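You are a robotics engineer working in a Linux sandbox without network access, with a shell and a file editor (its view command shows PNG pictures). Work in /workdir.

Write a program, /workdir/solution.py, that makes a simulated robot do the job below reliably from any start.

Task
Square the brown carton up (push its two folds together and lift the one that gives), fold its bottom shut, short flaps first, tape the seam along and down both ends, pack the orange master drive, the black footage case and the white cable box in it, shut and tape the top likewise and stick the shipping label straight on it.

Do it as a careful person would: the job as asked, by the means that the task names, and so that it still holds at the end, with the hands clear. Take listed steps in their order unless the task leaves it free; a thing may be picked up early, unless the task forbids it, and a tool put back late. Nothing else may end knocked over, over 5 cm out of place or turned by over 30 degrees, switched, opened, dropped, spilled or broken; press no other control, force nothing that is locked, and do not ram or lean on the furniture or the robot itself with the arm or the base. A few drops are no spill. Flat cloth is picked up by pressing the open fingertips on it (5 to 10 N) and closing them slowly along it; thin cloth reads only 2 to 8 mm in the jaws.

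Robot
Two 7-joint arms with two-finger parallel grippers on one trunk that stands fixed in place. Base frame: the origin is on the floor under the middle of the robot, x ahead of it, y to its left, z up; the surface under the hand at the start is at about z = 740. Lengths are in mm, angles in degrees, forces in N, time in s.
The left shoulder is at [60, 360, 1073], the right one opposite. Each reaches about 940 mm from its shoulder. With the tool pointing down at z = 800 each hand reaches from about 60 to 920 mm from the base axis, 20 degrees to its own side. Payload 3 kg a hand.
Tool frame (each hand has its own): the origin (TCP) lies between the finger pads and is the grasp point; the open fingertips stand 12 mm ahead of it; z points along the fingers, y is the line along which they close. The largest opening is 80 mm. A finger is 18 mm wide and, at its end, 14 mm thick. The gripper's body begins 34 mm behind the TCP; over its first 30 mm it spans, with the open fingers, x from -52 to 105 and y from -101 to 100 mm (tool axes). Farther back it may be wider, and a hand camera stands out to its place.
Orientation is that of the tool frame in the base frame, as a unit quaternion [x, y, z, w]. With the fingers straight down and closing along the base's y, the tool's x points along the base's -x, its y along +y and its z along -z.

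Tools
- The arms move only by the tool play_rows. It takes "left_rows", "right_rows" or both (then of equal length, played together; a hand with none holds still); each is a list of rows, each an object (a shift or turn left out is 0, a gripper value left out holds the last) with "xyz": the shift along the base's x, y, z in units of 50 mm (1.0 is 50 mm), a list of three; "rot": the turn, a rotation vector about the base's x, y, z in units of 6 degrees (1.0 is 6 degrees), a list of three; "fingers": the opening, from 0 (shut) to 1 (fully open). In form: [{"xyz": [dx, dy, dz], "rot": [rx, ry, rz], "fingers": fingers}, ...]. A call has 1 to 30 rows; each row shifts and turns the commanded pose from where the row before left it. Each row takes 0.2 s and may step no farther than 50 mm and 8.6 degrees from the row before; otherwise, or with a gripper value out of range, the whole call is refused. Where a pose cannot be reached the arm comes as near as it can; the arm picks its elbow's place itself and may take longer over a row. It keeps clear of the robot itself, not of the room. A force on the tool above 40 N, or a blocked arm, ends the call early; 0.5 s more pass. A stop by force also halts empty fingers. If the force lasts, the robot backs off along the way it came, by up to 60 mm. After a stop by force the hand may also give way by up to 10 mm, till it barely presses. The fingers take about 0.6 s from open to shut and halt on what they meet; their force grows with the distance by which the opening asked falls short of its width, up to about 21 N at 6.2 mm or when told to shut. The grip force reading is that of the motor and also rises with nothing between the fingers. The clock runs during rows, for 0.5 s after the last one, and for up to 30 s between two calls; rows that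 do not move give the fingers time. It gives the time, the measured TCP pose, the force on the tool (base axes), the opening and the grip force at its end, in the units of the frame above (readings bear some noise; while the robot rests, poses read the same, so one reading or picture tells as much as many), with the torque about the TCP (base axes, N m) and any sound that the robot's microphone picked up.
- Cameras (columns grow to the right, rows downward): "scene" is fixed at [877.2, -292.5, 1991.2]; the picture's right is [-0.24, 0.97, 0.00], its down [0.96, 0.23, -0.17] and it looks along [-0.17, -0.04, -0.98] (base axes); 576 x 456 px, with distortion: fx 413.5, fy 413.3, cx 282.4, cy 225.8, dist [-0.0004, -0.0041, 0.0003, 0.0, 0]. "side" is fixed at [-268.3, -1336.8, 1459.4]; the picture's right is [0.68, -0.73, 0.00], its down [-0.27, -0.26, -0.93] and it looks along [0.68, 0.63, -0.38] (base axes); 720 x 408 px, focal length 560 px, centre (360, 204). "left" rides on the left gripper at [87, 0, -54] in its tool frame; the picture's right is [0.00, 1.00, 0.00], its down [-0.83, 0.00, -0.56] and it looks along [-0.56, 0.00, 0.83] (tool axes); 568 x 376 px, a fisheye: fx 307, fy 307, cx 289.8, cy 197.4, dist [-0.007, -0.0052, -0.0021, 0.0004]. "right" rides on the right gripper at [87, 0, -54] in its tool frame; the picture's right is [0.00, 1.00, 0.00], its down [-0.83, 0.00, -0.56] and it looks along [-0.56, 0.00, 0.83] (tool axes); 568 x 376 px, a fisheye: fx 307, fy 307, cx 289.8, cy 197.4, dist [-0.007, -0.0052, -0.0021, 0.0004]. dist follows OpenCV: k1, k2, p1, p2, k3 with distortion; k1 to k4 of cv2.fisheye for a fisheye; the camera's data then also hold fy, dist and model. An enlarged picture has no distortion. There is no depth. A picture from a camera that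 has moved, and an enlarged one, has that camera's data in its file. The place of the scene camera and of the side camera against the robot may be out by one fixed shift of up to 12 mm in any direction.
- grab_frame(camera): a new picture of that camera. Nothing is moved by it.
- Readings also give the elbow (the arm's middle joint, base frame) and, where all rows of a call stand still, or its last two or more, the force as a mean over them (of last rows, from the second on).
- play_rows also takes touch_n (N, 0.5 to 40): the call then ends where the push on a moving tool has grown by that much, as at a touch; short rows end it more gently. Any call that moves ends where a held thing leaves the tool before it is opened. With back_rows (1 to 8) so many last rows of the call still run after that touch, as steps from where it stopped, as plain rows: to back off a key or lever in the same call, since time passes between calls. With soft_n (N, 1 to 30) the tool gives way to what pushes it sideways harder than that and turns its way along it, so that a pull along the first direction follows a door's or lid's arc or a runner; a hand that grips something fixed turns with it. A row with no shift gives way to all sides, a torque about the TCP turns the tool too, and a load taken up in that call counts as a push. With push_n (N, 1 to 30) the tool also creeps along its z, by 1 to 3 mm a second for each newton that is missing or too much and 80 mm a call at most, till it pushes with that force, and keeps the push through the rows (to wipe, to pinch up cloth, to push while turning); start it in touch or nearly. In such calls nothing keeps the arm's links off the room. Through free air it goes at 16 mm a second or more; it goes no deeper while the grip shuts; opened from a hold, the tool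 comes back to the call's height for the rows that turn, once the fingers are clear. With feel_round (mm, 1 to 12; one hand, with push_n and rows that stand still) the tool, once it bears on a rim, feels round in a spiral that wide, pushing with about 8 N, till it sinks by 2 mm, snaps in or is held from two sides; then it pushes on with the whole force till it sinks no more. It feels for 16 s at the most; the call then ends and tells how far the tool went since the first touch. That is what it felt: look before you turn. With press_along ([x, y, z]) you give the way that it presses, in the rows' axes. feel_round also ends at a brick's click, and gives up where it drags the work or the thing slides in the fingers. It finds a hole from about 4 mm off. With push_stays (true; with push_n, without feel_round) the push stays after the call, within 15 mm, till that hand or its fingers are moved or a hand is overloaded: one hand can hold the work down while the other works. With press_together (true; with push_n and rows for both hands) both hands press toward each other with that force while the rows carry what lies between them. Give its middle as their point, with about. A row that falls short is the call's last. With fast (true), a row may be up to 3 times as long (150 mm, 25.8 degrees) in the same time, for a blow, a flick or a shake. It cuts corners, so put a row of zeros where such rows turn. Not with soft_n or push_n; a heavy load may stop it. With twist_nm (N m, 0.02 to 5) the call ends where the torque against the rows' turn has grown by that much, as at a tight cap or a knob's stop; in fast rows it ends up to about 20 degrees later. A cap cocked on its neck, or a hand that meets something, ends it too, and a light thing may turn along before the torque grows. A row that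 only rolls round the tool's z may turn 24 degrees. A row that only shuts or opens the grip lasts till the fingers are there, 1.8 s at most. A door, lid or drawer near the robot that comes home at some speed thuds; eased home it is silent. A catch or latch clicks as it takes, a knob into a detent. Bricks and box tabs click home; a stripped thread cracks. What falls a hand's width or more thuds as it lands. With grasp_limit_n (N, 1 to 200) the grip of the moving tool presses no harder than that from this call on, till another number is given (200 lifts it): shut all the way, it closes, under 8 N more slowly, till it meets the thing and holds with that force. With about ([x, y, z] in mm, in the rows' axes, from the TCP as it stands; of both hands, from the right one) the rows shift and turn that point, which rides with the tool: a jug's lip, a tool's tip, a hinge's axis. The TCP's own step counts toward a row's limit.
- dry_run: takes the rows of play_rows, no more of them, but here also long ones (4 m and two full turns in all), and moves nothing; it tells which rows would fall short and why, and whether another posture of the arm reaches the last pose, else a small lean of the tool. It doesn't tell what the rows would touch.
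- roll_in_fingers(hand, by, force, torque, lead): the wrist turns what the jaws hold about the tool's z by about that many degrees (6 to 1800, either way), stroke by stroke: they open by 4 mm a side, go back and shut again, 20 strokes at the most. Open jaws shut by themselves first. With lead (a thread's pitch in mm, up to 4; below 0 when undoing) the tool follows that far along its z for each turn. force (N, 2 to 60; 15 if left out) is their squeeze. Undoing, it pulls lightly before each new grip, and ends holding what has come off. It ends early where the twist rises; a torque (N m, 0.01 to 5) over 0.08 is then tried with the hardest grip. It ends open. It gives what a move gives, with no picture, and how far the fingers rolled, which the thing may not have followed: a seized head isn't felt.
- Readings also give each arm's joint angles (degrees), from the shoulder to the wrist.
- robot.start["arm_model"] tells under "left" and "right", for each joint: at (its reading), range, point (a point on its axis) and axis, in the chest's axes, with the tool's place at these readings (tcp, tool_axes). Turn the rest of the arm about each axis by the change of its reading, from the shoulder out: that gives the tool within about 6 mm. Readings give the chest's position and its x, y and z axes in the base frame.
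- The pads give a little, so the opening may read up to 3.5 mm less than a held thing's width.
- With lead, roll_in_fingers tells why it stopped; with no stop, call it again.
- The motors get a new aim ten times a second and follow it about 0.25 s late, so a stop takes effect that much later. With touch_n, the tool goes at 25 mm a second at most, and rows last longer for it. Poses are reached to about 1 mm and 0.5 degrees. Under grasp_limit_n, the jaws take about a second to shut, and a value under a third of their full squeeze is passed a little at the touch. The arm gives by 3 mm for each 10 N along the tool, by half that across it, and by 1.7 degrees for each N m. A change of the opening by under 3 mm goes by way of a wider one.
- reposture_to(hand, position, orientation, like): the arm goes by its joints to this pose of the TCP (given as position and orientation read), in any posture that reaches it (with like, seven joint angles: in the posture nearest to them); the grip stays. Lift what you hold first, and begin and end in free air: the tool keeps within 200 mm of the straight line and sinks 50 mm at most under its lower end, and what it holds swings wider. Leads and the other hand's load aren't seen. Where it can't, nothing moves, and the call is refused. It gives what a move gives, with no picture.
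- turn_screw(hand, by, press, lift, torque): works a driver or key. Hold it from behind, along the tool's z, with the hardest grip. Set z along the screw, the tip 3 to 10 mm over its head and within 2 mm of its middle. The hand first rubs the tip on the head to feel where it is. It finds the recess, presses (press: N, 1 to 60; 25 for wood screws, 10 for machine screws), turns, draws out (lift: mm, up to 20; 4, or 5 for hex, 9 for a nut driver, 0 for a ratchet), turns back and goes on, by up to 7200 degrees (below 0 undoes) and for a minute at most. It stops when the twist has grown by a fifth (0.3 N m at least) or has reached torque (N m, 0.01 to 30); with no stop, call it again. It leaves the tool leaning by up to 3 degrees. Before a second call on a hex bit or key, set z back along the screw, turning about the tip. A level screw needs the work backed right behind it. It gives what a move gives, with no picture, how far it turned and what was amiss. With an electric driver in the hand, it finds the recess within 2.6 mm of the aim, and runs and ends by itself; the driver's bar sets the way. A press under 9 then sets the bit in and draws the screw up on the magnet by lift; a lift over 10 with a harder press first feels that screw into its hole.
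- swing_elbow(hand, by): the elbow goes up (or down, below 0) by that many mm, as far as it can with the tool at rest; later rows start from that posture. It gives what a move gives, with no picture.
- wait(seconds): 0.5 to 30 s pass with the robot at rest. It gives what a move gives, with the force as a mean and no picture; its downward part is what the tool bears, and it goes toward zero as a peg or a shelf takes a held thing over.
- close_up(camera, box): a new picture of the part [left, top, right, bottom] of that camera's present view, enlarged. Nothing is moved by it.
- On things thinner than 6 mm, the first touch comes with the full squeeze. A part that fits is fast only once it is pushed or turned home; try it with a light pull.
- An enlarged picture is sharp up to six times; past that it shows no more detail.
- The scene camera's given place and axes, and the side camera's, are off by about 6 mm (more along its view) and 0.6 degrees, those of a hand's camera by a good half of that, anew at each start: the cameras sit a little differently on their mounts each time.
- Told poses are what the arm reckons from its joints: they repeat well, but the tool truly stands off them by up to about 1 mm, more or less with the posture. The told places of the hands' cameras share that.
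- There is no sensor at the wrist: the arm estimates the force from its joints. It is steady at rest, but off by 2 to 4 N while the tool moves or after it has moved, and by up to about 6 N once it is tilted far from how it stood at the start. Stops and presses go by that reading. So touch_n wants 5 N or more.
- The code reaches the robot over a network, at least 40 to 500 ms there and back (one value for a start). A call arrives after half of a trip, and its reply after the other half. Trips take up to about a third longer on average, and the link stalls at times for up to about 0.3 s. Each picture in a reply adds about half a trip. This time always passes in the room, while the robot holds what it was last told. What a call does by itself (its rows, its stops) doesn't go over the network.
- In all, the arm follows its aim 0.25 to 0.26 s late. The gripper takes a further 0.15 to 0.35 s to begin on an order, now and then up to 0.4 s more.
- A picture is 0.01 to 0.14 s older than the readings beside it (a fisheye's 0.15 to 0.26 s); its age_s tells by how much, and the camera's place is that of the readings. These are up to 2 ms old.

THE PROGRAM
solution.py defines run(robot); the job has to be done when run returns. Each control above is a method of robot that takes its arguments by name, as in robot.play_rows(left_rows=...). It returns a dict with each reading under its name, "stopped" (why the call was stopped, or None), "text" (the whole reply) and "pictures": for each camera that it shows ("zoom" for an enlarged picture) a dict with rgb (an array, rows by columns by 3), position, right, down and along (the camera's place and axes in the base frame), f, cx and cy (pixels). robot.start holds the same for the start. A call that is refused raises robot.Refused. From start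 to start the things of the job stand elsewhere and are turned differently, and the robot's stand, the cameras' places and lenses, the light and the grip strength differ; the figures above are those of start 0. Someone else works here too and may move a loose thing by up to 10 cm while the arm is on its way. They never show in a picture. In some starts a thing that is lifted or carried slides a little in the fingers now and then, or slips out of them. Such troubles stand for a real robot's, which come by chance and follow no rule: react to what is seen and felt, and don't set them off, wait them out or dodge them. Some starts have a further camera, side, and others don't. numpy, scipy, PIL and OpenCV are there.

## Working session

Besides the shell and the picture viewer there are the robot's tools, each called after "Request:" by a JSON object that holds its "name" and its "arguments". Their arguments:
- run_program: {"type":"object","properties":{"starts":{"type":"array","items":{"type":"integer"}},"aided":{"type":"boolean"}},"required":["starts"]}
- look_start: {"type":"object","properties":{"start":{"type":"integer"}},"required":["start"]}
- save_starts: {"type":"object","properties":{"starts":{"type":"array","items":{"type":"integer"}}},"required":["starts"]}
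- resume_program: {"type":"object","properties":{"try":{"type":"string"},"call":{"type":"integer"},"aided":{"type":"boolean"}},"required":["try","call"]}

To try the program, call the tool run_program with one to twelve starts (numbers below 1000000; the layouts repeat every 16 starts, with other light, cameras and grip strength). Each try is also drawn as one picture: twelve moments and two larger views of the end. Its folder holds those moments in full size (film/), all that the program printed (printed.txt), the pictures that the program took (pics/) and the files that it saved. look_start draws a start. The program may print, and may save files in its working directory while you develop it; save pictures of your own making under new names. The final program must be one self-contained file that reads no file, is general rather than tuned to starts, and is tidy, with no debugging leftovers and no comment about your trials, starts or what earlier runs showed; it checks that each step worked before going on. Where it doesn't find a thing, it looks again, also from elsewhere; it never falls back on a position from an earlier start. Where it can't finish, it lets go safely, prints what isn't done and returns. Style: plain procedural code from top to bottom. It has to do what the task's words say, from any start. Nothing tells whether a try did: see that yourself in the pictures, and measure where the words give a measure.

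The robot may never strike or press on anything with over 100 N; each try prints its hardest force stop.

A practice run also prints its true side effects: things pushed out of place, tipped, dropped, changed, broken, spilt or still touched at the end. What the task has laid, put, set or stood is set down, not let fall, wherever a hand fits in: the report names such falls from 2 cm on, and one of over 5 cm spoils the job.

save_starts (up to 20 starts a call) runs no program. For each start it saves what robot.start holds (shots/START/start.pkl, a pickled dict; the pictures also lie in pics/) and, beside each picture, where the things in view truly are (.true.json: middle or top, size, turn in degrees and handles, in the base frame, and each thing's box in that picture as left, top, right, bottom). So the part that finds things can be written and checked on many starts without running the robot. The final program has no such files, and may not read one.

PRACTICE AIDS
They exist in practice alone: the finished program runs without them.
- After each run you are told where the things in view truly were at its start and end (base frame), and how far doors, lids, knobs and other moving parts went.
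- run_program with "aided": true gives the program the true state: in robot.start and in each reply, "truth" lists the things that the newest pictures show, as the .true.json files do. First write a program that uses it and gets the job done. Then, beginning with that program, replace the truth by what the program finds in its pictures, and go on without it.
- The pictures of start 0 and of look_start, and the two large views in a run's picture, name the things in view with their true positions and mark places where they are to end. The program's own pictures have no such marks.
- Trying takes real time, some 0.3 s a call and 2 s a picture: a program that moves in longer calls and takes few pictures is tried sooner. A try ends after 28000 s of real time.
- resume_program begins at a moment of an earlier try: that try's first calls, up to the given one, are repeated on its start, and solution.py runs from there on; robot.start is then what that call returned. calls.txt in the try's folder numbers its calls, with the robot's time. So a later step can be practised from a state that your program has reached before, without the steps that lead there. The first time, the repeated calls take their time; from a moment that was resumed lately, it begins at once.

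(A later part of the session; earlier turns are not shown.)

```bash
cd /workdir && cat src/a_base.py src/b_motion.py
```

```text
"""Squares up a flat carton, shuts and tapes its bottom, packs it, shuts and tapes its top and labels it.

Lengths are in mm, angles in degrees. A pose is (position, rotation matrix); a spot is (x, y, yaw) on the table.
"""
import cv2
import numpy as np
from scipy.ndimage import map_coordinates
from scipy.optimize import least_squares, minimize
from scipy.spatial.transform import Rotation

X, Y, Z = np.eye(3)
DOWN = np.diag([-1.0, 1.0, -1.0])
SIDE = {'left': 1, 'right': -1}
SHOULDER = {'left': (60, 360), 'right': (60, -360)}

TABLE, MAT = 740.0, 744.0
MAT_SIZE = (370, 960)

# The carton: card thickness, half its inside, half its walls' height (to the long and the short flaps' creases).
CARD = 3.6
HALF_LONG, HALF_SHORT = 120.0, 85.0
LONG_CREASE, SHORT_CREASE, FLAP = 51.0, 47.0, 85.0
FLAT_SIZE = (2 * (HALF_LONG + HALF_SHORT), 2 * (LONG_CREASE + FLAP))
LYING_ANGLE, SPRUNG_ANGLE = 70, 55  # where the opened walls and the folded long flaps spring back to

# Height of the walls' middle as the carton lies on a long wall or a short one, or stands on flaps or on its bottom.
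ON_LONG_WALL = MAT + HALF_SHORT + CARD
ON_SHORT_WALL = MAT + HALF_LONG + CARD
ON_FLAPS = MAT + LONG_CREASE + FLAP
ON_BOTTOM = MAT + LONG_CREASE + CARD / 2

ITEMS = {
    'orange master drive': dict(size=(105, 56, 22), tone='warm', sticker=36),
    'black footage case': dict(size=(85, 50, 24), tone='dark', sticker=31),
    'white cable box': dict(size=(110, 52, 32), tone='bright', sticker=0),
}
CARRY_Z = ON_BOTTOM + LONG_CREASE + FLAP + 48
LABEL_SIZE, LABEL_TAB, LABEL_Z = (114, 76), 38, 819.0
FINGER_FACE = np.array([9.0, 0.0, 2.0])

# Parts of the tape gun, seen from a point on its handle: x toward the roller, y toward the roll.
ROLLER, ROLL, HANDLE = np.array([[178.0, -35, 0], [73, 25, 0], [-49.5, 0, 0]])
ROLLER_RADIUS, ROLL_RADIUS, ROLL_WIDTH, GUN_GRIP, GUN_Z = 12.0, 54.0, 50.0, 11.0, 768.0
# The ways that it can lie: how far it is rolled about its handle, and how steeply it then rises toward the roller.
READY, ON_ROLL, ON_NOSE, ON_BACK, UPSIDE_DOWN = STANCES = (0, 0), (-90, 21), (-90, -50), (90, 7), (180, 0)

state = {}


class Unfinished(Exception):
    """A step could not be done."""


# ---------------------------------------------------------------- geometry

def vec(*values):
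    return np.array(values, float)


def rot(axis, angle):
    return Rotation.from_rotvec(np.radians(angle) * np.asarray(axis, float) / np.linalg.norm(axis)).as_matrix()


def sin(angle):
    return np.sin(np.radians(angle))


def cos(angle):
    return np.cos(np.radians(angle))


def wrap(angle, period=360):
    return (angle + period / 2) % period - period / 2


def at(spot, points):
    """Points given in a spot's own axes, in the base frame."""
    c, s = cos(spot[2]), sin(spot[2])
    return np.asarray(points, float) @ np.array([[c, s, 0], [-s, c, 0], [0, 0, 1]]) + (spot[0], spot[1], 0)


def within(spot, points):
    """Points of the base frame in a spot's own axes."""
    return (np.asarray(points, float) - (spot[0], spot[1], 0)) @ rot(Z, spot[2])


def pose_at(spot, position, rotation):
    return at(spot, position), rot(Z, spot[2]) @ rotation


def near(spot, other, distance, angle):
    return np.linalg.norm(spot[:2] - other[:2]) < distance and abs(wrap(spot[2] - other[2], 180)) < angle


def block(length, width, *heights):
    """Corners of a centred rectangle at each of the heights."""
    return np.array([(i * length / 2, j * width / 2, z) for z in heights for i in (-1, 1) for j in (-1, 1)])


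# ---------------------------------------------------------------- moving

def call(control, **arguments):
    reply = getattr(state['robot'], control)(**arguments)
    if control not in ('grab_frame', 'close_up'):
        state.update(reply=reply, views={})
    state['heard'] += str(reply.get('heard', ''))
    dbg_reply(control, reply)  #D
    return reply


def require(condition, trouble):
    if not condition:
        raise Unfinished(trouble)


def measured(hand):
    reply = state['reply']
    return vec(*reply[hand + '_position']), Rotation.from_quat(reply[hand + '_orientation']).as_matrix()


def force(hand):
    return vec(*state['reply'][hand + '_wrist_force'])


def opening(hand):
    return state['reply'][hand + '_opening']


def moved(pose, offset):
    return pose[0] + offset, pose[1]


def by_tips(position, rotation):
    """The pose that has the fingertips at the position."""
    return position - 12 * rotation[:, 2], rotation


def raised(poses, height):
    return {hand: moved(pose, height * Z) for hand, pose in poses.items()}


def move(*ways, step=40, turn=8, grip=None, may_stop=False, **options):
    """Takes the hands through the ways, each a pose for every moving hand. Tells whether they got to the end."""
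    hands = list(ways[0])
    track = {hand: [state['aim'][hand]] for hand in hands}
    rows = {hand: [] for hand in hands}
    for way in ways:
        legs = {hand: (way[hand][0] - track[hand][-1][0],
                       Rotation.from_matrix(way[hand][1] @ track[hand][-1][1].T).as_rotvec(degrees=True))
                for hand in hands}
        count = max(1, *(int(np.ceil(max(np.linalg.norm(d) / step, np.linalg.norm(w) / turn))) for d, w in legs.values()))
        for hand, (distance, angle) in legs.items():
            row = {'xyz': (distance / count / 50).tolist(), 'rot': (angle / count / 6).tolist()}
            if grip is not None:
                row['fingers'] = (grip[hand] if isinstance(grip, dict) else grip) / 80
            rows[hand] += [row] * count
            twist = Rotation.from_rotvec(angle / count, degrees=True).as_matrix()
            for _ in range(count):
                position, rotation = track[hand][-1]
                track[hand].append((position + distance / count, twist @ rotation))
    total = len(rows[hands[0]])
    for first in range(0, total, 30):
        reply = call('play_rows', **{hand + '_rows': rows[hand][first:first + 30] for hand in hands}, **options)
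        trouble = reply['stopped'] or next((key for key in reply if 'out of reach' in key), None)
        for hand in SIDE if reply['stopped'] else hands:
            state['aim'][hand] = measured(hand) if trouble else track[hand][min(first + 30, total)]
        if trouble:
            require(may_stop, trouble)
            return False
    return True


def go(hand, *poses, **options):
    return move(*({hand: pose} for pose in poses), **options)


def shift(hand, offset, **options):
    return go(hand, moved(state['aim'][hand], offset), **options)


def fingers(width, *hands, **options):
    return move({hand: state['aim'][hand] for hand in hands}, grip=width, **options)


def touch(hand, offset, step=1.0, push=6):
    """Creeps by the offset at most. Tells whether the hand met something."""
    return not shift(hand, offset, step=step, touch_n=push, may_stop=True)


def reposture(hand, pose, like):
    reply = call('reposture_to', hand=hand, position=pose[0].tolist(), like=list(like),
                 orientation=Rotation.from_matrix(pose[1]).as_quat().tolist())
    state['aim'][hand] = measured(hand) if reply['stopped'] else pose
    require(not reply['stopped'], reply['stopped'])


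def bearing(hand, position):
    return np.degrees(np.arctan2(position[1] - SHOULDER[hand][1], position[0] - SHOULDER[hand][0]))


def wrist_turn(hand, pose):
    """How far the last joint is from the middle of its range, with the downward hand at the pose and the elbow up."""
    yaw = np.degrees(np.arctan2(-pose[1][0, 1], pose[1][1, 1]))
    return wrap(SIDE[hand] * (yaw - bearing(hand, pose[0])) + 45)


def swing_to(hand, pose):
    """Takes the downward hand to the pose by its joints, so that the elbow ends up high."""
    reposture(hand, pose, (-SIDE[hand] * bearing(hand, pose[0]), 15, 0, 100, 0, 60, wrist_turn(hand, pose) - 45))


def gate(*hands):
    """High poses beside the work, on the way to and from the parking places."""
    return {hand: (vec(440, SIDE[hand] * 540, 1120), rot(Z, SIDE[hand] * 25) @ DOWN) for hand in hands}


def park():
    """Takes both arms out of the scene camera's sight, and into the posture that all steps begin with."""
    places = {hand: (vec(150, s * 740, 1120), rot(Z, s * 75) @ DOWN) for hand, s in SIDE.items()}
    places = {hand: pose for hand, pose in places.items() if np.linalg.norm(state['aim'][hand][0] - pose[0]) > 10}
    for hand, pose in gate(*places).items():
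        if state['reply'][hand + '_joint angles'][6] < -120:
            swing_to(hand, pose)
    if places:
        move(gate(*places), places, step=49, may_stop=True)
    for hand, pose in places.items():
        reposture(hand, pose, (-74, -30, 0, 140, 0, 70, 0))


def grasp(hand, name, width, release):
    """Shuts the fingers on a thing of that width, and notes where it lies and how wide to open them again."""
    fingers(0, hand, grasp_limit_n=200)
    note('grasp', hand[0])  #D
    state['held'][hand] = dict(pose=state['aim'][hand], posture=state['reply'][hand + '_joint angles'], width=width, release=release)
    require(abs(opening(hand) - width + 1) < 5, f'the {name} is not in the hand')


def carries(hand):
    """Whether the hand has lifted a thing and still has it."""
    held = state['held'].get(hand)
    return held and abs(opening(hand) - held['width']) < 8 and np.linalg.norm(state['aim'][hand][0] - held['pose'][0]) > 5


def put_back(hand):
    """Sets what the hand holds down where it was taken from."""
    held = state['held'][hand]
    pose = held['pose']
    reposture(hand, moved(pose, 280 * Z), held['posture'])
    go(hand, moved(pose, 60 * Z), step=30)
    if go(hand, moved(pose, 14 * Z), step=10, may_stop=True):
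        touch(hand, -14 * Z, step=1.5)
    fingers(held['release'], hand, may_stop=True)
    del state['held'][hand]
    go(hand, moved(pose, pose[1] @ (14, 0, -5)), moved(pose, 200 * Z), step=25, may_stop=True)


def let_go():
    """Backs both hands off the work, puts back what they hold and parks them."""
    state['held'] = {hand: state['held'][hand] for hand in SIDE if carries(hand)}
    for hand in ('right', 'left'):
        if hand not in state['held']:
            fingers(min(opening(hand) + 30, 80), hand, may_stop=True)
        position, rotation = state['aim'][hand]
        clear = position - 15 * rotation[:, 2] + 5 * Z
        rise = max((1180 if hand in state['held'] else 1060) - clear[2], 30)
        go(hand, (clear, rotation), (clear + rise * Z, rotation), step=15, may_stop=True)
    for hand in list(state['held']):
        put_back(hand)
    park()
```

```bash
cd /workdir && cat src/c_vision.py src/d_find.py
```

```text
# ---------------------------------------------------------------- pictures

def project(view, points):
    """Picture coordinates of points in the base frame."""
    x, y, z = np.moveaxis((np.asarray(points, float) - view['position']) @ view['axes'], -1, 0)
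    k = view.get('dist')
    if view.get('model') == 'fisheye':
        radius = np.hypot(x, y) + 1e-9
        angle = np.arctan2(radius, z)
        scale = angle * np.polyval([k[3], k[2], k[1], k[0], 1], angle ** 2) / radius
    elif k is not None:
        scale = np.polyval([k[4], k[1], k[0], 1], np.minimum((x * x + y * y) / z ** 2, 1.5)) / z
    else:
        scale = 1 / z
    return np.stack([view['cx'] + view['f'] * x * scale, view['cy'] + view.get('fy', view['f']) * y * scale], -1) - 0.5


def as_view(picture, correction=np.zeros(6)):
    """A picture with its camera's place and axes, shifted and turned by the correction."""
    axes = np.column_stack([picture['right'], picture['down'], picture['along']])
    turn = Rotation.from_rotvec(correction[3:], degrees=True).as_matrix()
    return dict(picture, position=picture['position'] + correction[:3], axes=turn @ axes)


def tone(view, kind):
    """How saturated, warm, green and so on each pixel is. Ratios make contrasts independent of the light."""
    if kind == 'saturated':
        r, _, b = np.moveaxis(cv2.GaussianBlur(view['rgb'].astype(np.float32), (0, 0), 2), -1, 0)
        return (r - b) / (r + b + 2)
    r, g, b = np.moveaxis(np.log(view['rgb'].astype(np.float32) + 12), -1, 0)
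    return {'warm': r - b, 'green': g - r, 'red': r - g, 'crimson': r - 2 * g + b, 'yellow': g - b,
            'bright': (r + b) / 2, 'dark': -g}[kind]


def sample(view, kind, points):
    """The picture's tone at points of the base frame."""
    return map_coordinates(tone(view, kind), project(view, points).T[::-1], order=1, mode='nearest').T


def region(view, corners):
    """Which pixels lie inside the corners' outline."""
    hull = cv2.convexHull(np.round(project(view, corners)).astype(np.int32))
    return cv2.fillConvexPoly(np.zeros(view['rgb'].shape[:2], np.uint8), hull, 1) > 0


def rectify(view, image, centre, rows, columns, reach, grain):
    """The image redrawn on a square of a plane, grain mm a pixel; NaN where the picture does not show it."""
    steps = np.arange(-round(reach / grain), round(reach / grain) + 1) * grain
    points = centre + steps[:, None, None] * rows + steps[None, :, None] * columns
    pixels = project(view, points).astype(np.float32)
    return cv2.remap(image, pixels[..., 0], pixels[..., 1], cv2.INTER_LINEAR, borderValue=np.nan), points


def print_on(view, spot, height, reach):
    """The fine detail of a level square round the spot, a millimetre a pixel."""
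    image, axes = cv2.GaussianBlur(tone(view, 'bright'), (0, 0), 1), rot(Z, spot[2])
    flat = np.nan_to_num(rectify(view, image, at(spot, height * Z), axes[:, 0], axes[:, 1], reach + 8, 1)[0], nan=image.mean())
    return (cv2.GaussianBlur(flat, (0, 0), 1.2) - cv2.GaussianBlur(flat, (0, 0), 3))[8:-8, 8:-8]


def likeness(name, view, spot, height, slack):
    """How well the print seen on a thing earlier matches the picture, at most slack mm from the spot."""
    pattern = state['prints'][name]
    shown = print_on(view, spot, height, len(pattern) // 2 + slack)
    return max(cv2.matchTemplate(cv2.resize(shown, None, fx=scale, fy=scale), pattern, cv2.TM_CCOEFF_NORMED).max()
               for scale in (0.92, 0.96, 1, 1.04, 1.08))


def find_patches(view, kind, patches, centre, reach, yaws=range(-90, 90, 6), allowed=None, grain=3):
    """Spot and contrast of the best match for level rectangles (u, v, length, width) that stand out on all sides."""
    image = tone(view, kind)
    margin = np.abs(patches).max() + 5 * grain
    best = (None, -np.inf)
    for yaw in yaws:
        flat, points = rectify(view, image, centre, rot(Z, yaw) @ X, rot(Z, yaw) @ Y, reach + margin, grain)
        inner, outer = np.nan_to_num(flat, nan=image.min()), np.nan_to_num(flat, nan=np.median(image))
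        contrasts = []
        for patch in np.array(patches) / grain:
            half = np.round(patch[2:] / 2).astype(int)
            for step, size in (((1, 0), (2 * half[1] - 1, 3)), ((0, 1), (3, 2 * half[0] - 1))):
                bands = cv2.blur(inner, size), cv2.blur(outer, size)
                for sign in (-1, 1):
                    inside, outside = (np.roll(band, -np.round(patch[:2] + sign * (half + gap) * step).astype(int), (0, 1))
                                       for band, gap in zip(bands, (-2, 3)))
                    contrasts.append(inside - outside)
        response = np.sort(np.reshape(contrasts, (-1, 4, *flat.shape)), 1)[:, :2].mean(1).min(0)
        response[np.linalg.norm(points - centre, axis=-1) > reach] = -9
        if allowed:
            response[~allowed(points)] = -9
        index = np.unravel_index(response.argmax(), response.shape)
        if response[index] > best[1]:
            best = (vec(*points[index][:2], yaw), float(response[index]))
    return best


def outline(view, corners):
    """Points along the edges of the corners' outline in the picture, with each edge's outward normal and length."""
    pixels = project(view, corners)
    hull = pixels[cv2.convexHull(pixels.astype(np.float32), returnPoints=False)[:, 0]]
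    edges = np.roll(hull, -1, 0) - hull
    lengths = np.linalg.norm(edges, axis=1) + 1e-9
    return hull[:, None] + edges[:, None] * np.linspace(0.06, 0.94, 24)[:, None], edges[:, ::-1] * (1, -1) / lengths[:, None], lengths


def outline_contrast(view, image, parts, offset, creases):
    """Inner less outer tone along the parts' common outline; with creases, the steps of tone along all their outlines."""
    outlines = [outline(view, part) for part in parts]
    total = weight = 1e-9
    for points, normals, lengths in outlines:
        inner, outer = (map_coordinates(image, (points + s * offset * normals[:, None]).T[::-1], order=1, mode='nearest').T
                        for s in (-1, 1))
        shown = np.ones(inner.shape)
        for others, outward, _ in outlines:
            if others is not points and not creases:
                beyond = (points + normals[:, None]) @ outward.T - np.sum(others[:, 0] * outward, 1)
                shown *= np.clip(beyond.max(-1) / 2, 0, 1)
        contrasts = np.sum((inner - outer) * shown, 1) / (shown.sum(1) + 1e-9)
        total += np.tanh(2 * (np.abs(contrasts) if creases else contrasts)) / 2 @ (lengths * shown.mean(1))
        weight += lengths @ shown.mean(1)
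    return total / weight


def fit_outline(view, kind, shape, guesses, blurs=(8, 4, 1.5), creases=False):
    """Moves the spot, and the shape's own further values, until the shape's outlines lie on edges of the picture.

    Gives the values and the mean contrast along the outlines.
    """
    image, guesses = tone(view, kind), np.atleast_2d(guesses).astype(float)
    values = guesses[0]
    corners = shape(*values[3:])[0]
    per_mm = view['f'] / np.linalg.norm(at(values, corners.mean(0)) - view['position'])
    units = np.ones(len(values))
    units[2:] = np.degrees(2 / np.ptp(corners[:, :2], axis=0).max())

    def misfit(trial, blurred, offset):
        return -outline_contrast(view, blurred, [at(trial, part) for part in shape(*trial[3:])], offset, creases)

    for blur in blurs:
        blurred = cv2.GaussianBlur(image, (0, 0), 0.7 * blur * per_mm)
        offset = max(blur * per_mm, 1)
        values = min(guesses, key=lambda guess: misfit(guess, blurred, offset))
        simplex = np.vstack([values, values + np.diag(units) * blur])
        result = minimize(misfit, values, (blurred, offset), 'Nelder-Mead',
                          options={'initial_simplex': simplex, 'xatol': 0.05, 'fatol': 1e-4})
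        guesses = [result.x]
    dbg_fit(view, shape, result.x, -result.fun)  #D
    return result.x, -result.fun


def find_fingers(view, position, rotation):
    """Where the upper face of the shut fingertips shows in the picture, or None."""
    grain = 0.4
    flat, points = rectify(view, view['rgb'].min(2).astype(np.float32), position + rotation @ FINGER_FACE,
                           rotation[:, 2], rotation[:, 1], 64, grain)
    template = np.zeros((111, 151), np.float32)
    finger = np.array([(8.2, 9), (13.4, 9), (13.4, -8), (24.5, -25), (24.5, -28), (19.6, -28), (8.2, -10.5)])
    for s in (-1, 1):
        cv2.fillPoly(template, [np.round((finger * (s, 1) / grain + (75, 70)) * 16).astype(np.int32)], 1, shift=4)
    match = cv2.matchTemplate(np.nan_to_num(flat), cv2.GaussianBlur(template, (0, 0), 1), cv2.TM_CCOEFF_NORMED)
    _, best, _, (column, row) = cv2.minMaxLoc(match)
    return project(view, points[row + 70, column + 75]) if best > 0.5 else None


def camera_correction(sightings):
    """The shift and turn of the camera that best explain (picture, point, pixel) sightings."""
    def residuals(correction):
        misses = [(project(as_view(picture, correction), point) - pixel)
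                  * np.linalg.norm(point - picture['position']) / picture['f'] for picture, point, pixel in sightings]
        return np.r_[np.ravel(misses) / 0.6, correction[:3] / 8, correction[3:] / 0.8]

    return least_squares(residuals, np.zeros(6), loss='soft_l1', f_scale=2).x


# ---------------------------------------------------------------- finding things

def camera_view(camera, picture):
    return dict(as_view(picture, state['correction'] * (camera == 'scene')), camera=camera, picture=picture)


def look(camera='scene'):
    """The camera's picture of things as they have been since the last move."""
    if camera not in state['views']:
        state['views'][camera] = camera_view(camera, call('grab_frame', camera=camera)['pictures'][camera])
    return state['views'][camera]


def look_closer(view, point, radius):
    """An enlarged picture, from the view's camera, of what lies within the radius of the point."""
    size = vec(*view['rgb'].shape[1::-1])
    half = size / 2 * min(1, 2 * view['f'] * radius / np.linalg.norm(point - view['position']) / size.min())
    middle = np.clip(project(view, point), half, size - half)
    reply = call('close_up', camera=view['camera'], box=[int(v) for v in (*(middle - half), *(middle + half))])
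    return camera_view(view['camera'], reply['pictures']['zoom'])


def looks(name, place):
    """Pictures in which to seek a thing until it is found: the scene camera's, then a hand's from both sides of the place."""
    park()
    yield look()
    hand = 'left' if place[1] > -100 else 'right'
    for side in (-90, 90):
        dbg('   LOOK AGAIN', name)  #D
        above = vec(min(place[0], 600), place[1] + side, 1130), rot(Y, 20) @ DOWN
        move(gate(hand), {hand: above}, step=49, grip=80, may_stop=True)
        yield look(hand)
    raise Unfinished(f'the {name} is not to be seen')


def remember(name, spot, parts):
    """Keeps the scene camera's picture of a thing that has been found."""
    park()
    state['seen'][name] = look(), at(spot, np.vstack(parts))


def check_unmoved(name):
    """Raises if mat has come bare where the thing was last seen."""
    before, corners = state['seen'][name]
    old, new = tone(before, 'green'), tone(look(), 'green')
    mat = np.percentile(old[region(before, at(state['mat'], block(*MAT_SIZE, MAT)))], 75)
    bared = region(before, corners) & (old < mat - 0.4) & (new > mat - 0.12)
    dbg_bared(cv2.erode(bared.astype(np.uint8), np.ones((2, 2))).sum())  #D
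    require(cv2.erode(bared.astype(np.uint8), np.ones((2, 2))).sum() < 25, f'the {name} was moved meanwhile')


def find_mat():
    place = vec(600, -200, MAT)
    for view in looks('packing mat', place):
        spot, contrast = find_patches(view, 'green', [(0, 0, *MAT_SIZE)], place, 400, range(-12, 13, 2), grain=8)
        if contrast > 0.06:
            state['mat'] = fit_outline(view, 'green', lambda: [block(*MAT_SIZE, MAT)], spot, (8, 4))[0]
            return


def calibrate():
    """Shows the scene camera the right hand's fingertips in several places, and corrects the camera's pose."""
    scene, rotation = look(), rot(X, 80) @ rot(Z, -90) @ DOWN
    move(gate('right'), {'right': (vec(450, -450, 1120), rot(X, 40) @ rot(Z, -90) @ DOWN)}, step=49, grip=0)
    sightings = []
    for x, y, z in ((500, -120, 1050), (680, -120, 900), (680, 120, 1050), (500, 120, 880), (590, 0, 860), (590, 0, 1080)):
        go('right', (vec(x, state['mat'][1] + y, z), rotation), step=49, may_stop=True)
        position, held = measured('right')
        picture = look_closer(scene, position, 80)['picture']
        pixel = find_fingers(as_view(picture), position, held)
        if pixel is not None:
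            sightings.append((picture, position + held @ FINGER_FACE, pixel))
    require(len(sightings) >= 4, 'the scene camera does not show the fingers')
    state['correction'] = camera_correction(sightings)


def find_label():
    place = at(state['mat'], (90, 310, LABEL_Z))
    for view in looks('label', place):
        spot, contrast = find_patches(view, 'bright', [(0, 0, *LABEL_SIZE)], place, 130, range(-40, 41, 5))
        if contrast > 0.35:
            view = look_closer(view, at(spot, LABEL_Z * Z), 100)
            state['label'] = fit_outline(view, 'bright', lambda: [block(*LABEL_SIZE, LABEL_Z)], spot, (4, 1.5))[0]
            state['prints']['label'] = print_on(view, state['label'], LABEL_Z, 31)
            return park()


def gun_shape():
    hub = [ROLL + (37 * cos(angle), 37 * sin(angle), GUN_Z + 24) for angle in range(0, 360, 20)]
    return [HANDLE + block(131, 24, GUN_Z - 13, GUN_Z + 9), np.array(hub)]


def gun_parts():
    """The handle, the roll, and the roller with the tape that runs to it."""
    def drum(centre, radius):
        return [centre + (radius * cos(angle), radius * sin(angle), z) for angle in range(0, 360, 20) for z in (-24, 24)]

    return HANDLE + block(131, 24, -14, 11), drum(ROLL, ROLL_RADIUS), drum(ROLLER, ROLLER_RADIUS) + drum(ROLL + (38, 37, 0), 1)


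def gun_points(stance, points):
    """Where points of the gun are, in its spot's axes, as it lies that way."""
    turn = rot(Y, -stance[1]) @ rot(X, stance[0])
    return np.asarray(points) @ turn.T + (MAT - np.min(np.vstack(gun_parts()) @ turn[2])) * Z


def fit_gun(view, handle, stances):
    """Fits the gun's outline in each stance, from where its handle shows. Gives the best contrast, spot and stance."""
    fits, sight = [], at(handle, GUN_Z * Z) - view['position']
    for stance in stances:
        parts = [gun_points(stance, part) for part in gun_parts()]
        middle = gun_points(stance, HANDLE)
        place = view['position'] + sight * (middle[2] - view['position'][2]) / sight[2]
        for turn in (0, 180):
            guesses = [(*at((*place[:2], yaw), (x, y, 0) - middle)[:2], yaw)
                       for yaw in handle[2] + turn + np.arange(-32, 33, 8) for x in (-30, -15, 0, 15, 30) for y in (-10, 0, 10)]
            fits.append((*fit_outline(view, 'red', lambda: parts, guesses, (8, 3))[::-1], stance))
    if len(stances) > 1 or max(f[0] for f in fits) < .27: dbg(f"[{D['n']}] gun", *(f'{s[0]}:{fm(v)} c{c:.2f}' for c, v, s in sorted(fits, key=lambda f: -f[0])[:3]), dbg_true('red tape gun'))  #D
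    return max(fits, key=lambda fit: fit[0])


def find_gun():
    """Finds the tape gun, and tells which way up it lies."""
    dropped = 'tape gun' in state['lifted']
    place = at(state['mat'], (0, -280, GUN_Z))
    for view in looks('tape gun', place):
        handle, contrast = find_patches(view, 'crimson', [(0, 0, 131, 27)], place, 560 if dropped else 330, allowed=on_table)
        dbg_low('handle', contrast, 0.45)  #D
        if contrast > 0.25:
            view = look_closer(view, at(handle, GUN_Z * Z), 240 if dropped else 200)
            contrast, spot, stance = fit_gun(view, handle, STANCES if dropped else [READY])
            if contrast > 0.19:
                if stance == READY:
                    spot = fit_outline(view, 'red', gun_shape, spot, (3, 1.5))[0]
                state['gun'] = vec(*spot[:2], wrap(spot[2]))
                remember('tape gun', spot, gun_shape())
                return stance


def on_table(points):
    return np.abs(within(state['mat'], points)[..., 0] - 100) < MAT_SIZE[0] / 2 + 110


def ground(spot):
    """Height of what an item lies on: the mat, the table, or the edge between them."""
    inside = np.min(np.divide(MAT_SIZE, 2) - np.abs(within(state['mat'], (*spot[:2], 0))[:2]))
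    return np.interp(inside, (-45, 15), (TABLE, MAT))


def item_top(name, spot):
    return ground(spot) + ITEMS[name]['size'][2]


def search_item(name, view, place, reach):
    """Rough spot and contrast of an item. One with a sticker shows as two patches, unless it has fallen on its face."""
    def allowed(points):
        free = on_table(points) & (np.abs(within(state['label'], points)[..., :2] - (26, 0)).max(-1) > 70)
        if 'carton' in state['seen']:
            hidden = region(view, state['seen']['carton'][1])
            free &= ~map_coordinates(hidden, project(view, points).T[::-1], order=0).T
        return free

    item = ITEMS[name]
    (length, width, height), sticker = item['size'], item['sticker']
    whole, ends = [(0, 0, length, width)], [(s * (length + sticker) / 4, 0, (length - sticker) / 2, width) for s in (-1, 1)]
    patterns = [whole] if not sticker else [ends, whole] if name in state['lifted'] else [ends]
    return max((find_patches(view, item['tone'], patches, place + (height - 4) * Z, reach, allowed=allowed) for patches in patterns),
               key=lambda found: found[1])


def fit_item(name, view, spot):
    item, base = ITEMS[name], ground(spot)
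    length, width, height = item['size']
    if item['sticker']:
        parts = [np.vstack([block(length, width, base + 4, base + height - 4), block(length - 8, width - 8, base, base + height)])]
    else:
        parts = [block(length, width, base, base + height), block(length, width, base + height)]
    return fit_outline(view, item['tone'], lambda: parts, spot, (5, 2.5, 1), creases=not item['sticker'])[0]


def find_items():
    """Finds the items that are still to be packed: where they last lay, or else anywhere on the left."""
    place = at(state['mat'], (0, 330, MAT))
    for name, last in state['items'].items():
        for view in looks(name, place):
            spot, contrast = (None, 0) if last is None else search_item(name, view, at(last, MAT * Z), 25)
            if contrast < 0.3:
                spot, contrast = search_item(name, view, place, 480)
            if contrast > 0.2:
                view = look_closer(view, at(spot, (MAT + 12) * Z), 100)
                spot = state['items'][name] = fit_item(name, view, spot)
                state['prints'][name] = print_on(view, spot, item_top(name, spot), 20)
                dbg_item(name, spot, contrast)  #D
                break
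    park()


def flat_shape():
    return [block(*FLAT_SIZE, MAT + 1, MAT + 12)]


def lying_shape(skew):
    """The opened carton on a long wall, its short walls that far off their usual lean; the spot is the lower wall's."""
    floor = block(2 * HALF_LONG + CARD, FLAT_SIZE[1], MAT + 1)
    return [np.vstack([floor, floor + vec(cos(LYING_ANGLE + skew), 0, sin(LYING_ANGLE + skew)) * 2 * HALF_SHORT + 5 * Z])]


def flap_point(side, half, crease, angle, radius, gap):
    """A point off the outer face of a flap that is folded in by the angle, and that face's normal."""
    normal = vec(0, side * cos(angle), sin(angle))
    return vec(0, side * (half - radius * sin(angle)), crease + radius * cos(angle)) + normal * (CARD + gap), normal


def standing_shape(middle, short=0, long=0):
    """The carton with its walls' middle at that height and its upper flaps folded in by these angles."""
    def flap(side, half, crease, angle, width):
        return np.array([flap_point(side, half + CARD / 2, middle + crease, angle, radius, -gap * CARD)[0] + x * width / 2 * X
                         for radius in (0, FLAP) for gap in (0.5, 1.5) for x in (-1, 1)])

    parts = [block(2 * (HALF_LONG + CARD) - 1, 2 * (HALF_SHORT + CARD) - 1, MAT + 1, middle + SHORT_CREASE + 1)]
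    parts += [flap(s, HALF_SHORT, LONG_CREASE, long, 2 * HALF_LONG - 5) for s in (-1, 1)]
    parts += [flap(s, HALF_LONG, SHORT_CREASE, short, 2 * HALF_SHORT - 7)[:, [1, 0, 2]] for s in (-1, 1)]
    if short == long:
        parts = [np.vstack(parts)]
    return lambda skew: [part + np.outer(part[:, 1] * sin(skew), X) for part in parts]


def upended_shape(skew):
    """The carton on a short wall, its open top toward the robot."""
    return [block(2 * LONG_CREASE + FLAP, 2 * (HALF_SHORT + CARD), MAT + 1, 2 * ON_SHORT_WALL - MAT) - FLAP / 2 * X
            + np.outer(np.repeat((-1, 1), 4), HALF_LONG * sin(skew) * Y)]


def find_flat_carton():
    """Finds the flat carton; its x runs from the upper short wall to the upper long one, as the slots between the flaps tell."""
    place = at(state['mat'], (MAT + 10) * Z)
    for view in looks('flat carton', place):
        spot, contrast = find_patches(view, 'warm', [(0, 0, *FLAT_SIZE)], place, 300, range(-90, 90, 3), grain=6)
        if contrast > 0.2:
            view = look_closer(view, at(spot, MAT * Z), 270)
            spot = fit_outline(view, 'warm', flat_shape, spot, (8, 4, 2))[0]
            u, v = np.meshgrid(HALF_LONG - HALF_SHORT + np.arange(-12, 13), np.r_[-125:-60:3, 62:125:3])
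            profiles = [sample(view, 'dark', at(spot, np.dstack([s * u, v, np.full_like(u, MAT + 11)]))).mean(0) for s in (-1, 1)]
            turned = np.argmax([profile.max() - np.median(profile) for profile in profiles])
            state['carton'] = vec(*spot[:2], wrap(spot[2] + 90 + 180 * turned) - 90)
            dbg('flat', state['carton'])  #D
            return remember('carton', spot, flat_shape())


def find_carton(*shapes):
    """Finds the carton near where it was left. Tells whether it is more like the first of the shapes than like the others."""
    place, offsets = at(state['carton'], ON_FLAPS * Z), range(-100, 101, 25)
    guesses = [(*state['carton'] + (x, y, yaw), 0) for x in offsets for y in offsets for yaw in (0, -12, 12, -24, 24)]
    for view in looks('carton', place):
        view = look_closer(view, place, 260)
        rough = fit_outline(view, 'warm', shapes[0], guesses, (12,))[0]
        fits = [fit_outline(view, 'warm', shape, rough, (5, 1.5)) for shape in shapes]
        best = np.argmax([contrast for _, contrast in fits])
        fit, contrast = fits[best]
        dbg_carton(view, shapes[best], fit, [contrast for _, contrast in fits])  #D
        if contrast > 0.14:
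            state.update(carton=fit[:3], skew=fit[3])
            remember('carton', fit, shapes[best](fit[3]))
            return best == 0


def tape_contrast(view, places, along):
    """How much warmer, or brighter with glare, the seam shows at each of these places than the card on both sides."""
    patch = np.array([u * along + v * Y for u in range(-4, 5, 2) for v in range(-6, 7, 2)])
    patches = at(lengthwise(), [[place + y * Y + patch for y in (-46, 0, 46)] for place in places])
    tones = [np.median(sample(view, kind, patches), axis=-1) for kind in ('warm', 'bright')]
    return np.max([np.min(values[:, 1:2] - values[:, ::2], axis=1) for values in tones], axis=0)


def seam_places(top):
    return [vec(x, 11, top) for x in range(-110, 111, 5)]


# ---------------------------------------------------------------- room to work

def fixtures():
    """The label feeder and the tape gun as blocks, each (spot, length, width, top)."""
    def part(spot, offset, *size):
        return (vec(*at(spot, offset)[:2], spot[2]), *size)

    label, gun = state['label'], state['gun']
    return [(label, *LABEL_SIZE, LABEL_Z), part(label, 26 * X, 120, 120, LABEL_Z),
            part(gun, HANDLE, 140, 24, GUN_Z + 13), part(gun, ROLLER + (-25, 12, 0), 75, 50, GUN_Z + 24),
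            *(part(gun, ROLL, 108 * cos(angle), 108 * sin(angle), GUN_Z + 24) for angle in (15, 35, 55, 75))]


def item_blocks(without=None):
    return [(spot, *ITEMS[name]['size'][:2], MAT + ITEMS[name]['size'][2])
            for name, spot in state['items'].items() if name != without]


def obstacles(without=None):
    return fixtures() + item_blocks(without)


def clearance(points, blocks):
    """The least distance of the points from the blocks; below zero if one lies inside."""
    least = np.inf
    for spot, length, width, top in blocks:
        outside = np.abs(within(spot, points)) - (length / 2, width / 2, top)
        least = min(least, np.min(np.linalg.norm(np.maximum(outside, 0), axis=-1) + np.minimum(outside.max(-1), 0)))
    return least


def hand_points(pose, width):
    """Points on the outside of a hand whose fingers are that far apart."""
    points = [(x, s * (width / 2 + y), z) for x in (-10, 10) for s in (-1, 1) for y, z in ((0, 12), (14, 12), (25, -25))]
    points += [(s * x, y, z) for s in (-1, 1) for y in range(-100, 101, 20) for x, z in ((20, -34), (30, -108))]
    points += [(x, y, z) for y in (-15, 15) for x, z in ((-52, -40), (60, -60), (99, -46), (112, -62))]
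    points += [(r * cos(angle), r * sin(angle), z) for r, z in ((55, -150), (110, -190)) for angle in range(0, 360, 30)]
    return pose[0] + np.array(points) @ pose[1].T


def rim_points(spot, length, width):
    """Points round the foot of a rectangle."""
    along = np.linspace(-0.5, 0.5, 17)
    return at(spot, [(u * length, v * width, MAT) for u in along for v in along if max(abs(u), abs(v)) == 0.5])
```

```bash
cd /workdir && cat src/e_carton.py
```

```text
# ---------------------------------------------------------------- squaring the carton up

def work_spot():
    """Where on the mat both arms reach the carton well, its seam pointing at the right shoulder."""
    x, y = state['mat'][:2]
    x, y = np.clip(595, x - 85, x + 70), np.clip(-270, y - 20, y + 25)
    return vec(x, y, bearing('right', (x, y)))


def taping_spot(middle):
    """Where the level tape gun passes the right shoulder, and the hand that holds it is above the table or off its edge."""
    x = np.clip(590, state['mat'][0] - 85, state['mat'][0] + (95 if middle == ON_FLAPS else -35))
    return vec(x, np.interp(x, (460, 610), (-335, -260)), np.interp(x, (560, 610), (22, 10)))


def lengthwise():
    """The carton's spot with x along its long walls, away from the robot."""
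    return vec(*state['carton'][:2], wrap(state['carton'][2], 180))


def crosswise():
    """The carton's spot with x along its short walls, away from the robot."""
    return vec(*state['carton'][:2], wrap(state['carton'][2] + 90, 180))


def flat_route():
    """Spots on the flat carton's way to where both hands have room at its folds: first off its neighbours, then round."""
    def room(spot):
        hands = fold_hands(spot + (0, 0, 90), 1.6, -7)
        points = np.vstack([hand_points(hands['left'], 0), hand_points(hands['right'], 20), rim_points(spot, *FLAT_SIZE)])
        return min(clearance(points, fixtures()), 5), min(clearance(points, item_blocks()), 6)

    start, mat = state['carton'], state['mat']
    offset = np.r_[within(mat, (*start[:2], 0))[:2] + 20, start[2] + 90 - mat[2]]
    if np.all(np.abs(offset) < (40, 35, 6)) and min(room(start)) > 2:
        return [start]
    end = max((vec(*at(mat, (x, y, 0))[:2], mat[2] - 90) for x in (-25, -40, -10) for y in (-15, -25, -5, -35)), key=room)
    if np.all(np.abs(end - start) < 4):
        return [start]
    middle = vec((start[0] + end[0]) / 2, mat[1] - 14 if abs(end[2] - start[2]) > 10 else end[1], start[2])
    return [start, *np.linspace(middle, end, 9)]


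def drag_flat_carton(route):
    """Presses the flat carton with both hands and slides it along the route."""
    line = rot(Z, -(route[0][2] + route[-1][2]) / 2) @ Y

    def hands(spot, heights):
        yaw = (spot[2] - (route[0][2] + route[-1][2]) / 2) / 2
        return {hand: by_tips(at(spot, 105 * s * line + heights[hand] * Z), rot(Z, yaw) @ rot(X, -12 * s) @ rot(Z, -90 * s) @ DOWN)
                for hand, s in SIDE.items()}

    heights = dict.fromkeys(SIDE, MAT + 22)
    move(gate(*SIDE), raised(hands(route[0], heights), 200), raised(hands(route[0], heights), 30), grip=20)
    check_unmoved('carton')
    move(hands(route[0], heights), step=10)
    for hand in SIDE:
        require(touch(hand, -22 * Z), 'the flat carton was not felt')
        heights[hand] = measured(hand)[0][2] - 14
    move(*(hands(spot, heights) for spot in route), step=12)
    note('dragged')  #D
    move(raised(hands(route[-1], heights), 200))


def fold_hands(spot, angle, squeeze, slide=0, tip=1.6, lean=8, press=0):
    """The hands on the two folds, with the lower short wall raised to the angle and the lower long wall to tip."""
    hinge = vec(-25, HALF_SHORT - HALF_LONG + slide, MAT)
    left = hinge + 2 * HALF_LONG * vec(0, cos(tip), sin(tip)) + (0, -squeeze, -2.6)
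    right = hinge + (2 * HALF_SHORT - press) * vec(0, -cos(angle), sin(angle)) + (0, squeeze, 4.2)
    stop, hook = rot(X, -lean) @ rot(Z, -90) @ DOWN, rot(X, 10.4 + tip) @ DOWN
    return {'left': pose_at(spot, left - stop @ (-9, 0, 11), stop),
            'right': pose_at(spot, right - hook @ (0, -10, 8), hook)}


def open_carton():
    """Pushes the two folds together, lifts the one that gives, and bends the corners past square so that they stay."""
    spot, lifts = crosswise(), dict.fromkeys(SIDE, 0.0)
    slide = state['mat'][1] - 110 - spot[1]

    def hands(*arguments, **named):
        return {hand: moved(pose, lifts[hand] * Z) for hand, pose in fold_hands(spot, *arguments, **named).items()}

    beside = hands(1.6, -7)
    move(gate(*SIDE), raised(beside, 200), raised(beside, 40), grip={'left': 0, 'right': 20})
    check_unmoved('carton')
    move(raised(beside, 5), step=10)
    for hand, gap in (('left', 1.3), ('right', 0.6)):
        touch(hand, -9 * Z, step=0.6, push=5)
        lifts[hand] = np.clip(measured(hand)[0][2] - beside[hand][0][2], -2.5, 1) + gap
    note(f'touched {fm(list(lifts.values()), 1)}')  #D
    move(hands(1.6, -7), hands(1.6, 0), hands(2, 8), step=1.5)
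    note('pushed')  #D
    move(*(hands(*stage) for stage in ((4, 8), (6, 7), (10, 5), (16, 3), (25, 1.5), (40, 0.5, 0, 2), (55, 0.5, 0, 2.6))), step=5)
    note('55')  #D
    free = force('right')[2]
    stages = ((56, 4, 12), (62, 8, 25), (72, 13, 36), (82, 17, 44), (88, 17, 45))
    move(*(hands(angle, 0.5, slide, tip, lean) for angle, tip, lean in stages), step=7, turn=3)
    move(hands(88, 0.5, slide, 16, 43, 1), step=1.5)
    note('88')  #D
    upright = force('right')[2] - free > 3
    shift('left', 15 * Y, step=2, may_stop=True)
    shift('left', vec(-40, 60, 200))
    require(upright, 'the carton did not open')
    bends = ((95, 1), (108, 0.5), (120, 0), (130, 0), (115, 0), (100, 0), (85, 0), (100, 0), (115, 0), (130, 0))
    returns = [(angle, -1) for angle in range(118, 60, -12)]
    go('right', *(hands(angle, 0, slide, 0, press=press)['right'] for angle, press in bends), step=7)
    note('130')  #D
    go('right', *(hands(angle, 0, slide, 0, press=press)['right'] for angle, press in returns), step=8)
    shift('right', vec(0, -30, 10), step=5)
    shift('right', 120 * Z)
    state['carton'] = vec(*at(spot, (0, HALF_SHORT + slide, 0))[:2], state['carton'][2])


def square_up():
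    for _ in range(6):
        find_label()
        find_gun()
        find_items()
        find_flat_carton()
        route = flat_route()
        fold = (*at(route[-1], (-FLAT_SIZE[0] / 2 - 14, -25, 0))[:2], route[-1][2])
        needed = [(spot, *FLAT_SIZE, MAT + 13) for spot in route[1:]] + [(fold, 26, 30, MAT + 13)]
        if items_on(needed):
            move_item_aside(items_on(needed)[0], needed, [(route[0], *FLAT_SIZE, MAT + 13)])
        elif len(route) > 1:
            drag_flat_carton(route)
        else:
            open_carton()
            find_carton(lying_shape)
            return require(state['skew'] > -20, 'the carton fell flat again')
    raise Unfinished('the flat carton could not be laid ready')


# ---------------------------------------------------------------- turning the carton

def roll(start, end, half_gap, heights, pitch, hold, angle=90):
    """Squeezes the carton between both hands and turns it forward by the angle while it goes from spot to spot.

    heights are those of the walls' middle before, during and after; hold is where the hands bear on the walls.
    """
    def hands(part, height, gap):
        turn = rot(Y, angle * part)
        return {hand: pose_at(start + (end - start) * part, height * Z + turn @ (hold + s * (half_gap + CARD + 14.7 + gap) * Y),
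                              turn @ rot(Y, pitch) @ rot(X, -65 * s) @ rot(Z, 90 * s) @ DOWN) for hand, s in SIDE.items()}

    (before, during, after), lift = heights, 25 if angle else 0
    if measured('left')[0][1] > 600:
        outside = hands(0, 1060, 120)
        move(gate(*SIDE), step=49, grip=80)
        reposture('left', outside['left'], (25, 35, 10, 100, 90, 45, 5))
        reposture('right', outside['right'], (-12, 30, -17, 110, 60, 92, -10))
        check_unmoved('carton')
    move(hands(0, before + 60, 45), hands(0, before, 35), hands(0, before, 10), step=25)
    free = force('left') - force('right')
    note('beside', q=True)  #D
    move(hands(0, before, -3.5), step=3)
    note('squeezed')  #D
    move(hands(0, before + lift, -3.5), hands(0.25, during, -3.5), hands(0.5, during, -3.5), hands(0.75, during, -3.5),
         hands(1, after + lift, -3.5), hands(1, after + lift / 4, -3.5), step=12, turn=4)
    note('rolled', q=True)  #D
    held = (force('left') - force('right') - free)[1] > 4
    move(hands(1, after, -3.5), hands(1, after, 8), step=3)
    move(hands(1, after + 55, 14), hands(0.5, after + 70, 50), step=20)
    state['carton'] = vec(*end[:2], state['carton'][2] + end[2] - start[2])
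    require(held, 'the carton slipped from between the hands')


def leave_sideways():
    """Takes both hands from the carton's sides up past its flaps."""
    move({hand: (vec(*state['aim'][hand][0][:2], 1050) + (-90, 50 * s, 0), state['aim'][hand][1]) for hand, s in SIDE.items()},
         may_stop=True)


def shove_carton(middle, target):
    """Slides the shut carton to the target spot between both hands."""
    park()
    roll(lengthwise(), target, HALF_SHORT, (middle, middle + 2, middle), 0, 25 * Z, angle=0)
    leave_sideways()


def stand_bottom_up():
    find_carton(lying_shape)
    start = vec(*at(state['carton'], HALF_SHORT * cos(LYING_ANGLE + state['skew']) * X)[:2], crosswise()[2])
    roll(start, work_spot(), HALF_LONG, (ON_LONG_WALL - 2, 930, ON_FLAPS), -45, 30 * Z)
    leave_sideways()
    find_carton(standing_shape(ON_FLAPS))


def turn_over():
    """Rolls the carton forward onto a short wall, and from there onto its taped bottom."""
    def bottom_is_up():
        dbg(f'   face {np.median(tape_contrast(look(), seam_places(ON_FLAPS + LONG_CREASE), X)):.2f}')  #D
        return np.median(tape_contrast(look(), seam_places(ON_FLAPS + LONG_CREASE), X)) > 0.05

    state['carton'], spot = lengthwise(), work_spot()
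    spot[1] = min(spot[1], state['mat'][1] + 5)
    if find_carton(standing_shape(ON_BOTTOM), upended_shape):
        if 'upended' in state['begun'] and not bottom_is_up():
            return
        state['begun'].add('upended')
        roll(lengthwise(), spot * (1, 1, 0) + (25, 0, 0), HALF_SHORT, (ON_FLAPS, 945, ON_SHORT_WALL), -45, 0 * Z)
    roll(lengthwise(), spot, HALF_SHORT, (ON_SHORT_WALL, 895, ON_BOTTOM), -62, -30 * X)
    leave_sideways()
    require(find_carton(standing_shape(ON_BOTTOM), upended_shape) and not bottom_is_up(), 'the carton is not open at the top')


def slide_carton(middle, target):
    """Pinches an upright long flap and leads the carton to the target spot."""
    start = vec(*state['carton'][:2], wrap(state['carton'][2] + 35, 180) - 35)
    edge = middle + LONG_CREASE + FLAP

    def pinch(spot, height):
        return pose_at(spot, (0, -HALF_SHORT - CARD / 2, edge + height), DOWN)

    move(gate('right'), {'right': pinch(start, 60)}, step=49, grip=50)
    check_unmoved('carton')
    go('right', pinch(start, -20), step=15)
    fingers(0, 'right')
    note('pinched', 'r')  #D
    require(1 < opening('right') < 8, 'the flap is not between the fingers')
    go('right', *(pinch(spot, -19) for spot in np.linspace(start, target, 9)), step=12, turn=5)
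    note('slid', 'r')  #D
    fingers(50, 'right')
    go('right', pinch(target, 60))
    state['carton'] = np.array(target)


# ---------------------------------------------------------------- folding

def fold_short_flaps(middle):
    """Folds both short flaps in at once, and on past level by closing the fingers, so that they stay down."""
    spot = crosswise()

    def hands(angle, radius, gap=-2):
        poses = {}
        for hand, s in SIDE.items():
            rotation = rot(X, -15 * s) @ DOWN
            point, normal = flap_point(s, HALF_LONG, middle + SHORT_CREASE, angle, radius, gap)
            corner = min((rotation @ (0, -s * y, 12) for y in (40, 54)), key=normal.dot)
            poses[hand] = pose_at(spot, point + 29 * X - corner, rotation)
        return poses

    move(gate(*SIDE), raised(hands(0, 62, 20), 90), step=49, grip=80)
    check_unmoved('carton')
    move(hands(0, 62, 15), step=20)
    move(*(hands(angle, 62) for angle in (0, 20, 40, 60, 74)), step=8)
    for _ in range(2):
        move(*(hands(angle, 50) for angle in (90, 110, 125)), step=8)
        fingers(15, *SIDE, may_stop=True)
        note('bent')  #D
        fingers(80, *SIDE, may_stop=True)
        move(*(hands(angle, 50, 0) for angle in (110, 90, 72)), step=8, grip=80)
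    move(raised(hands(72, 50, 0), 110), step=20)


def fold_long_flaps(middle):
    """Folds both long flaps shut at once, a few times over to weaken their creases."""
    spot = lengthwise()

    def hands(angle, radius=62, gap=-3):
        poses = {}
        for hand, s in SIDE.items():
            rotation = rot(X, -30 * s) @ rot(Z, -90 * s) @ DOWN
            point, normal = flap_point(s, HALF_SHORT, middle + LONG_CREASE, angle, radius, gap)
            poses[hand] = pose_at(spot, *by_tips(point + normal * 9 * abs(normal @ rotation[:, 0]), rotation))
        return poses

    move(gate(*SIDE), raised(hands(0, gap=30), 90), step=49, grip=80)
    check_unmoved('carton')
    move(hands(0, gap=20), step=20)
    move(hands(0, 65), hands(20, 65), step=5)
    note('20')  #D
    for _ in range(3):
        move(*(hands(angle) for angle in (40, 60, 75, 90)), step=7)
        if _ == 2: note('90')  #D
        move(*(hands(angle, gap=0) for angle in (75, 60, 40)), step=10)
    move(raised(hands(20, gap=30), 60))


def fold_shut(middle):
    all_up, short_in, all_in = standing_shape(middle), standing_shape(middle, 90), standing_shape(middle, 90, SPRUNG_ANGLE)
    across = work_spot() - (0, 0, 90)
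    find_carton(all_up, short_in)
    if not near(state['carton'], across, 50, 15):
        slide_carton(middle, across)
        find_carton(all_up, short_in)
    fold_short_flaps(middle)
    require(find_carton(short_in, all_up), 'the short flaps did not stay down')
    slide_carton(middle, taping_spot(middle))
    find_carton(short_in)
    fold_long_flaps(middle)
    require(find_carton(all_in, short_in), 'the long flaps did not stay folded')
```

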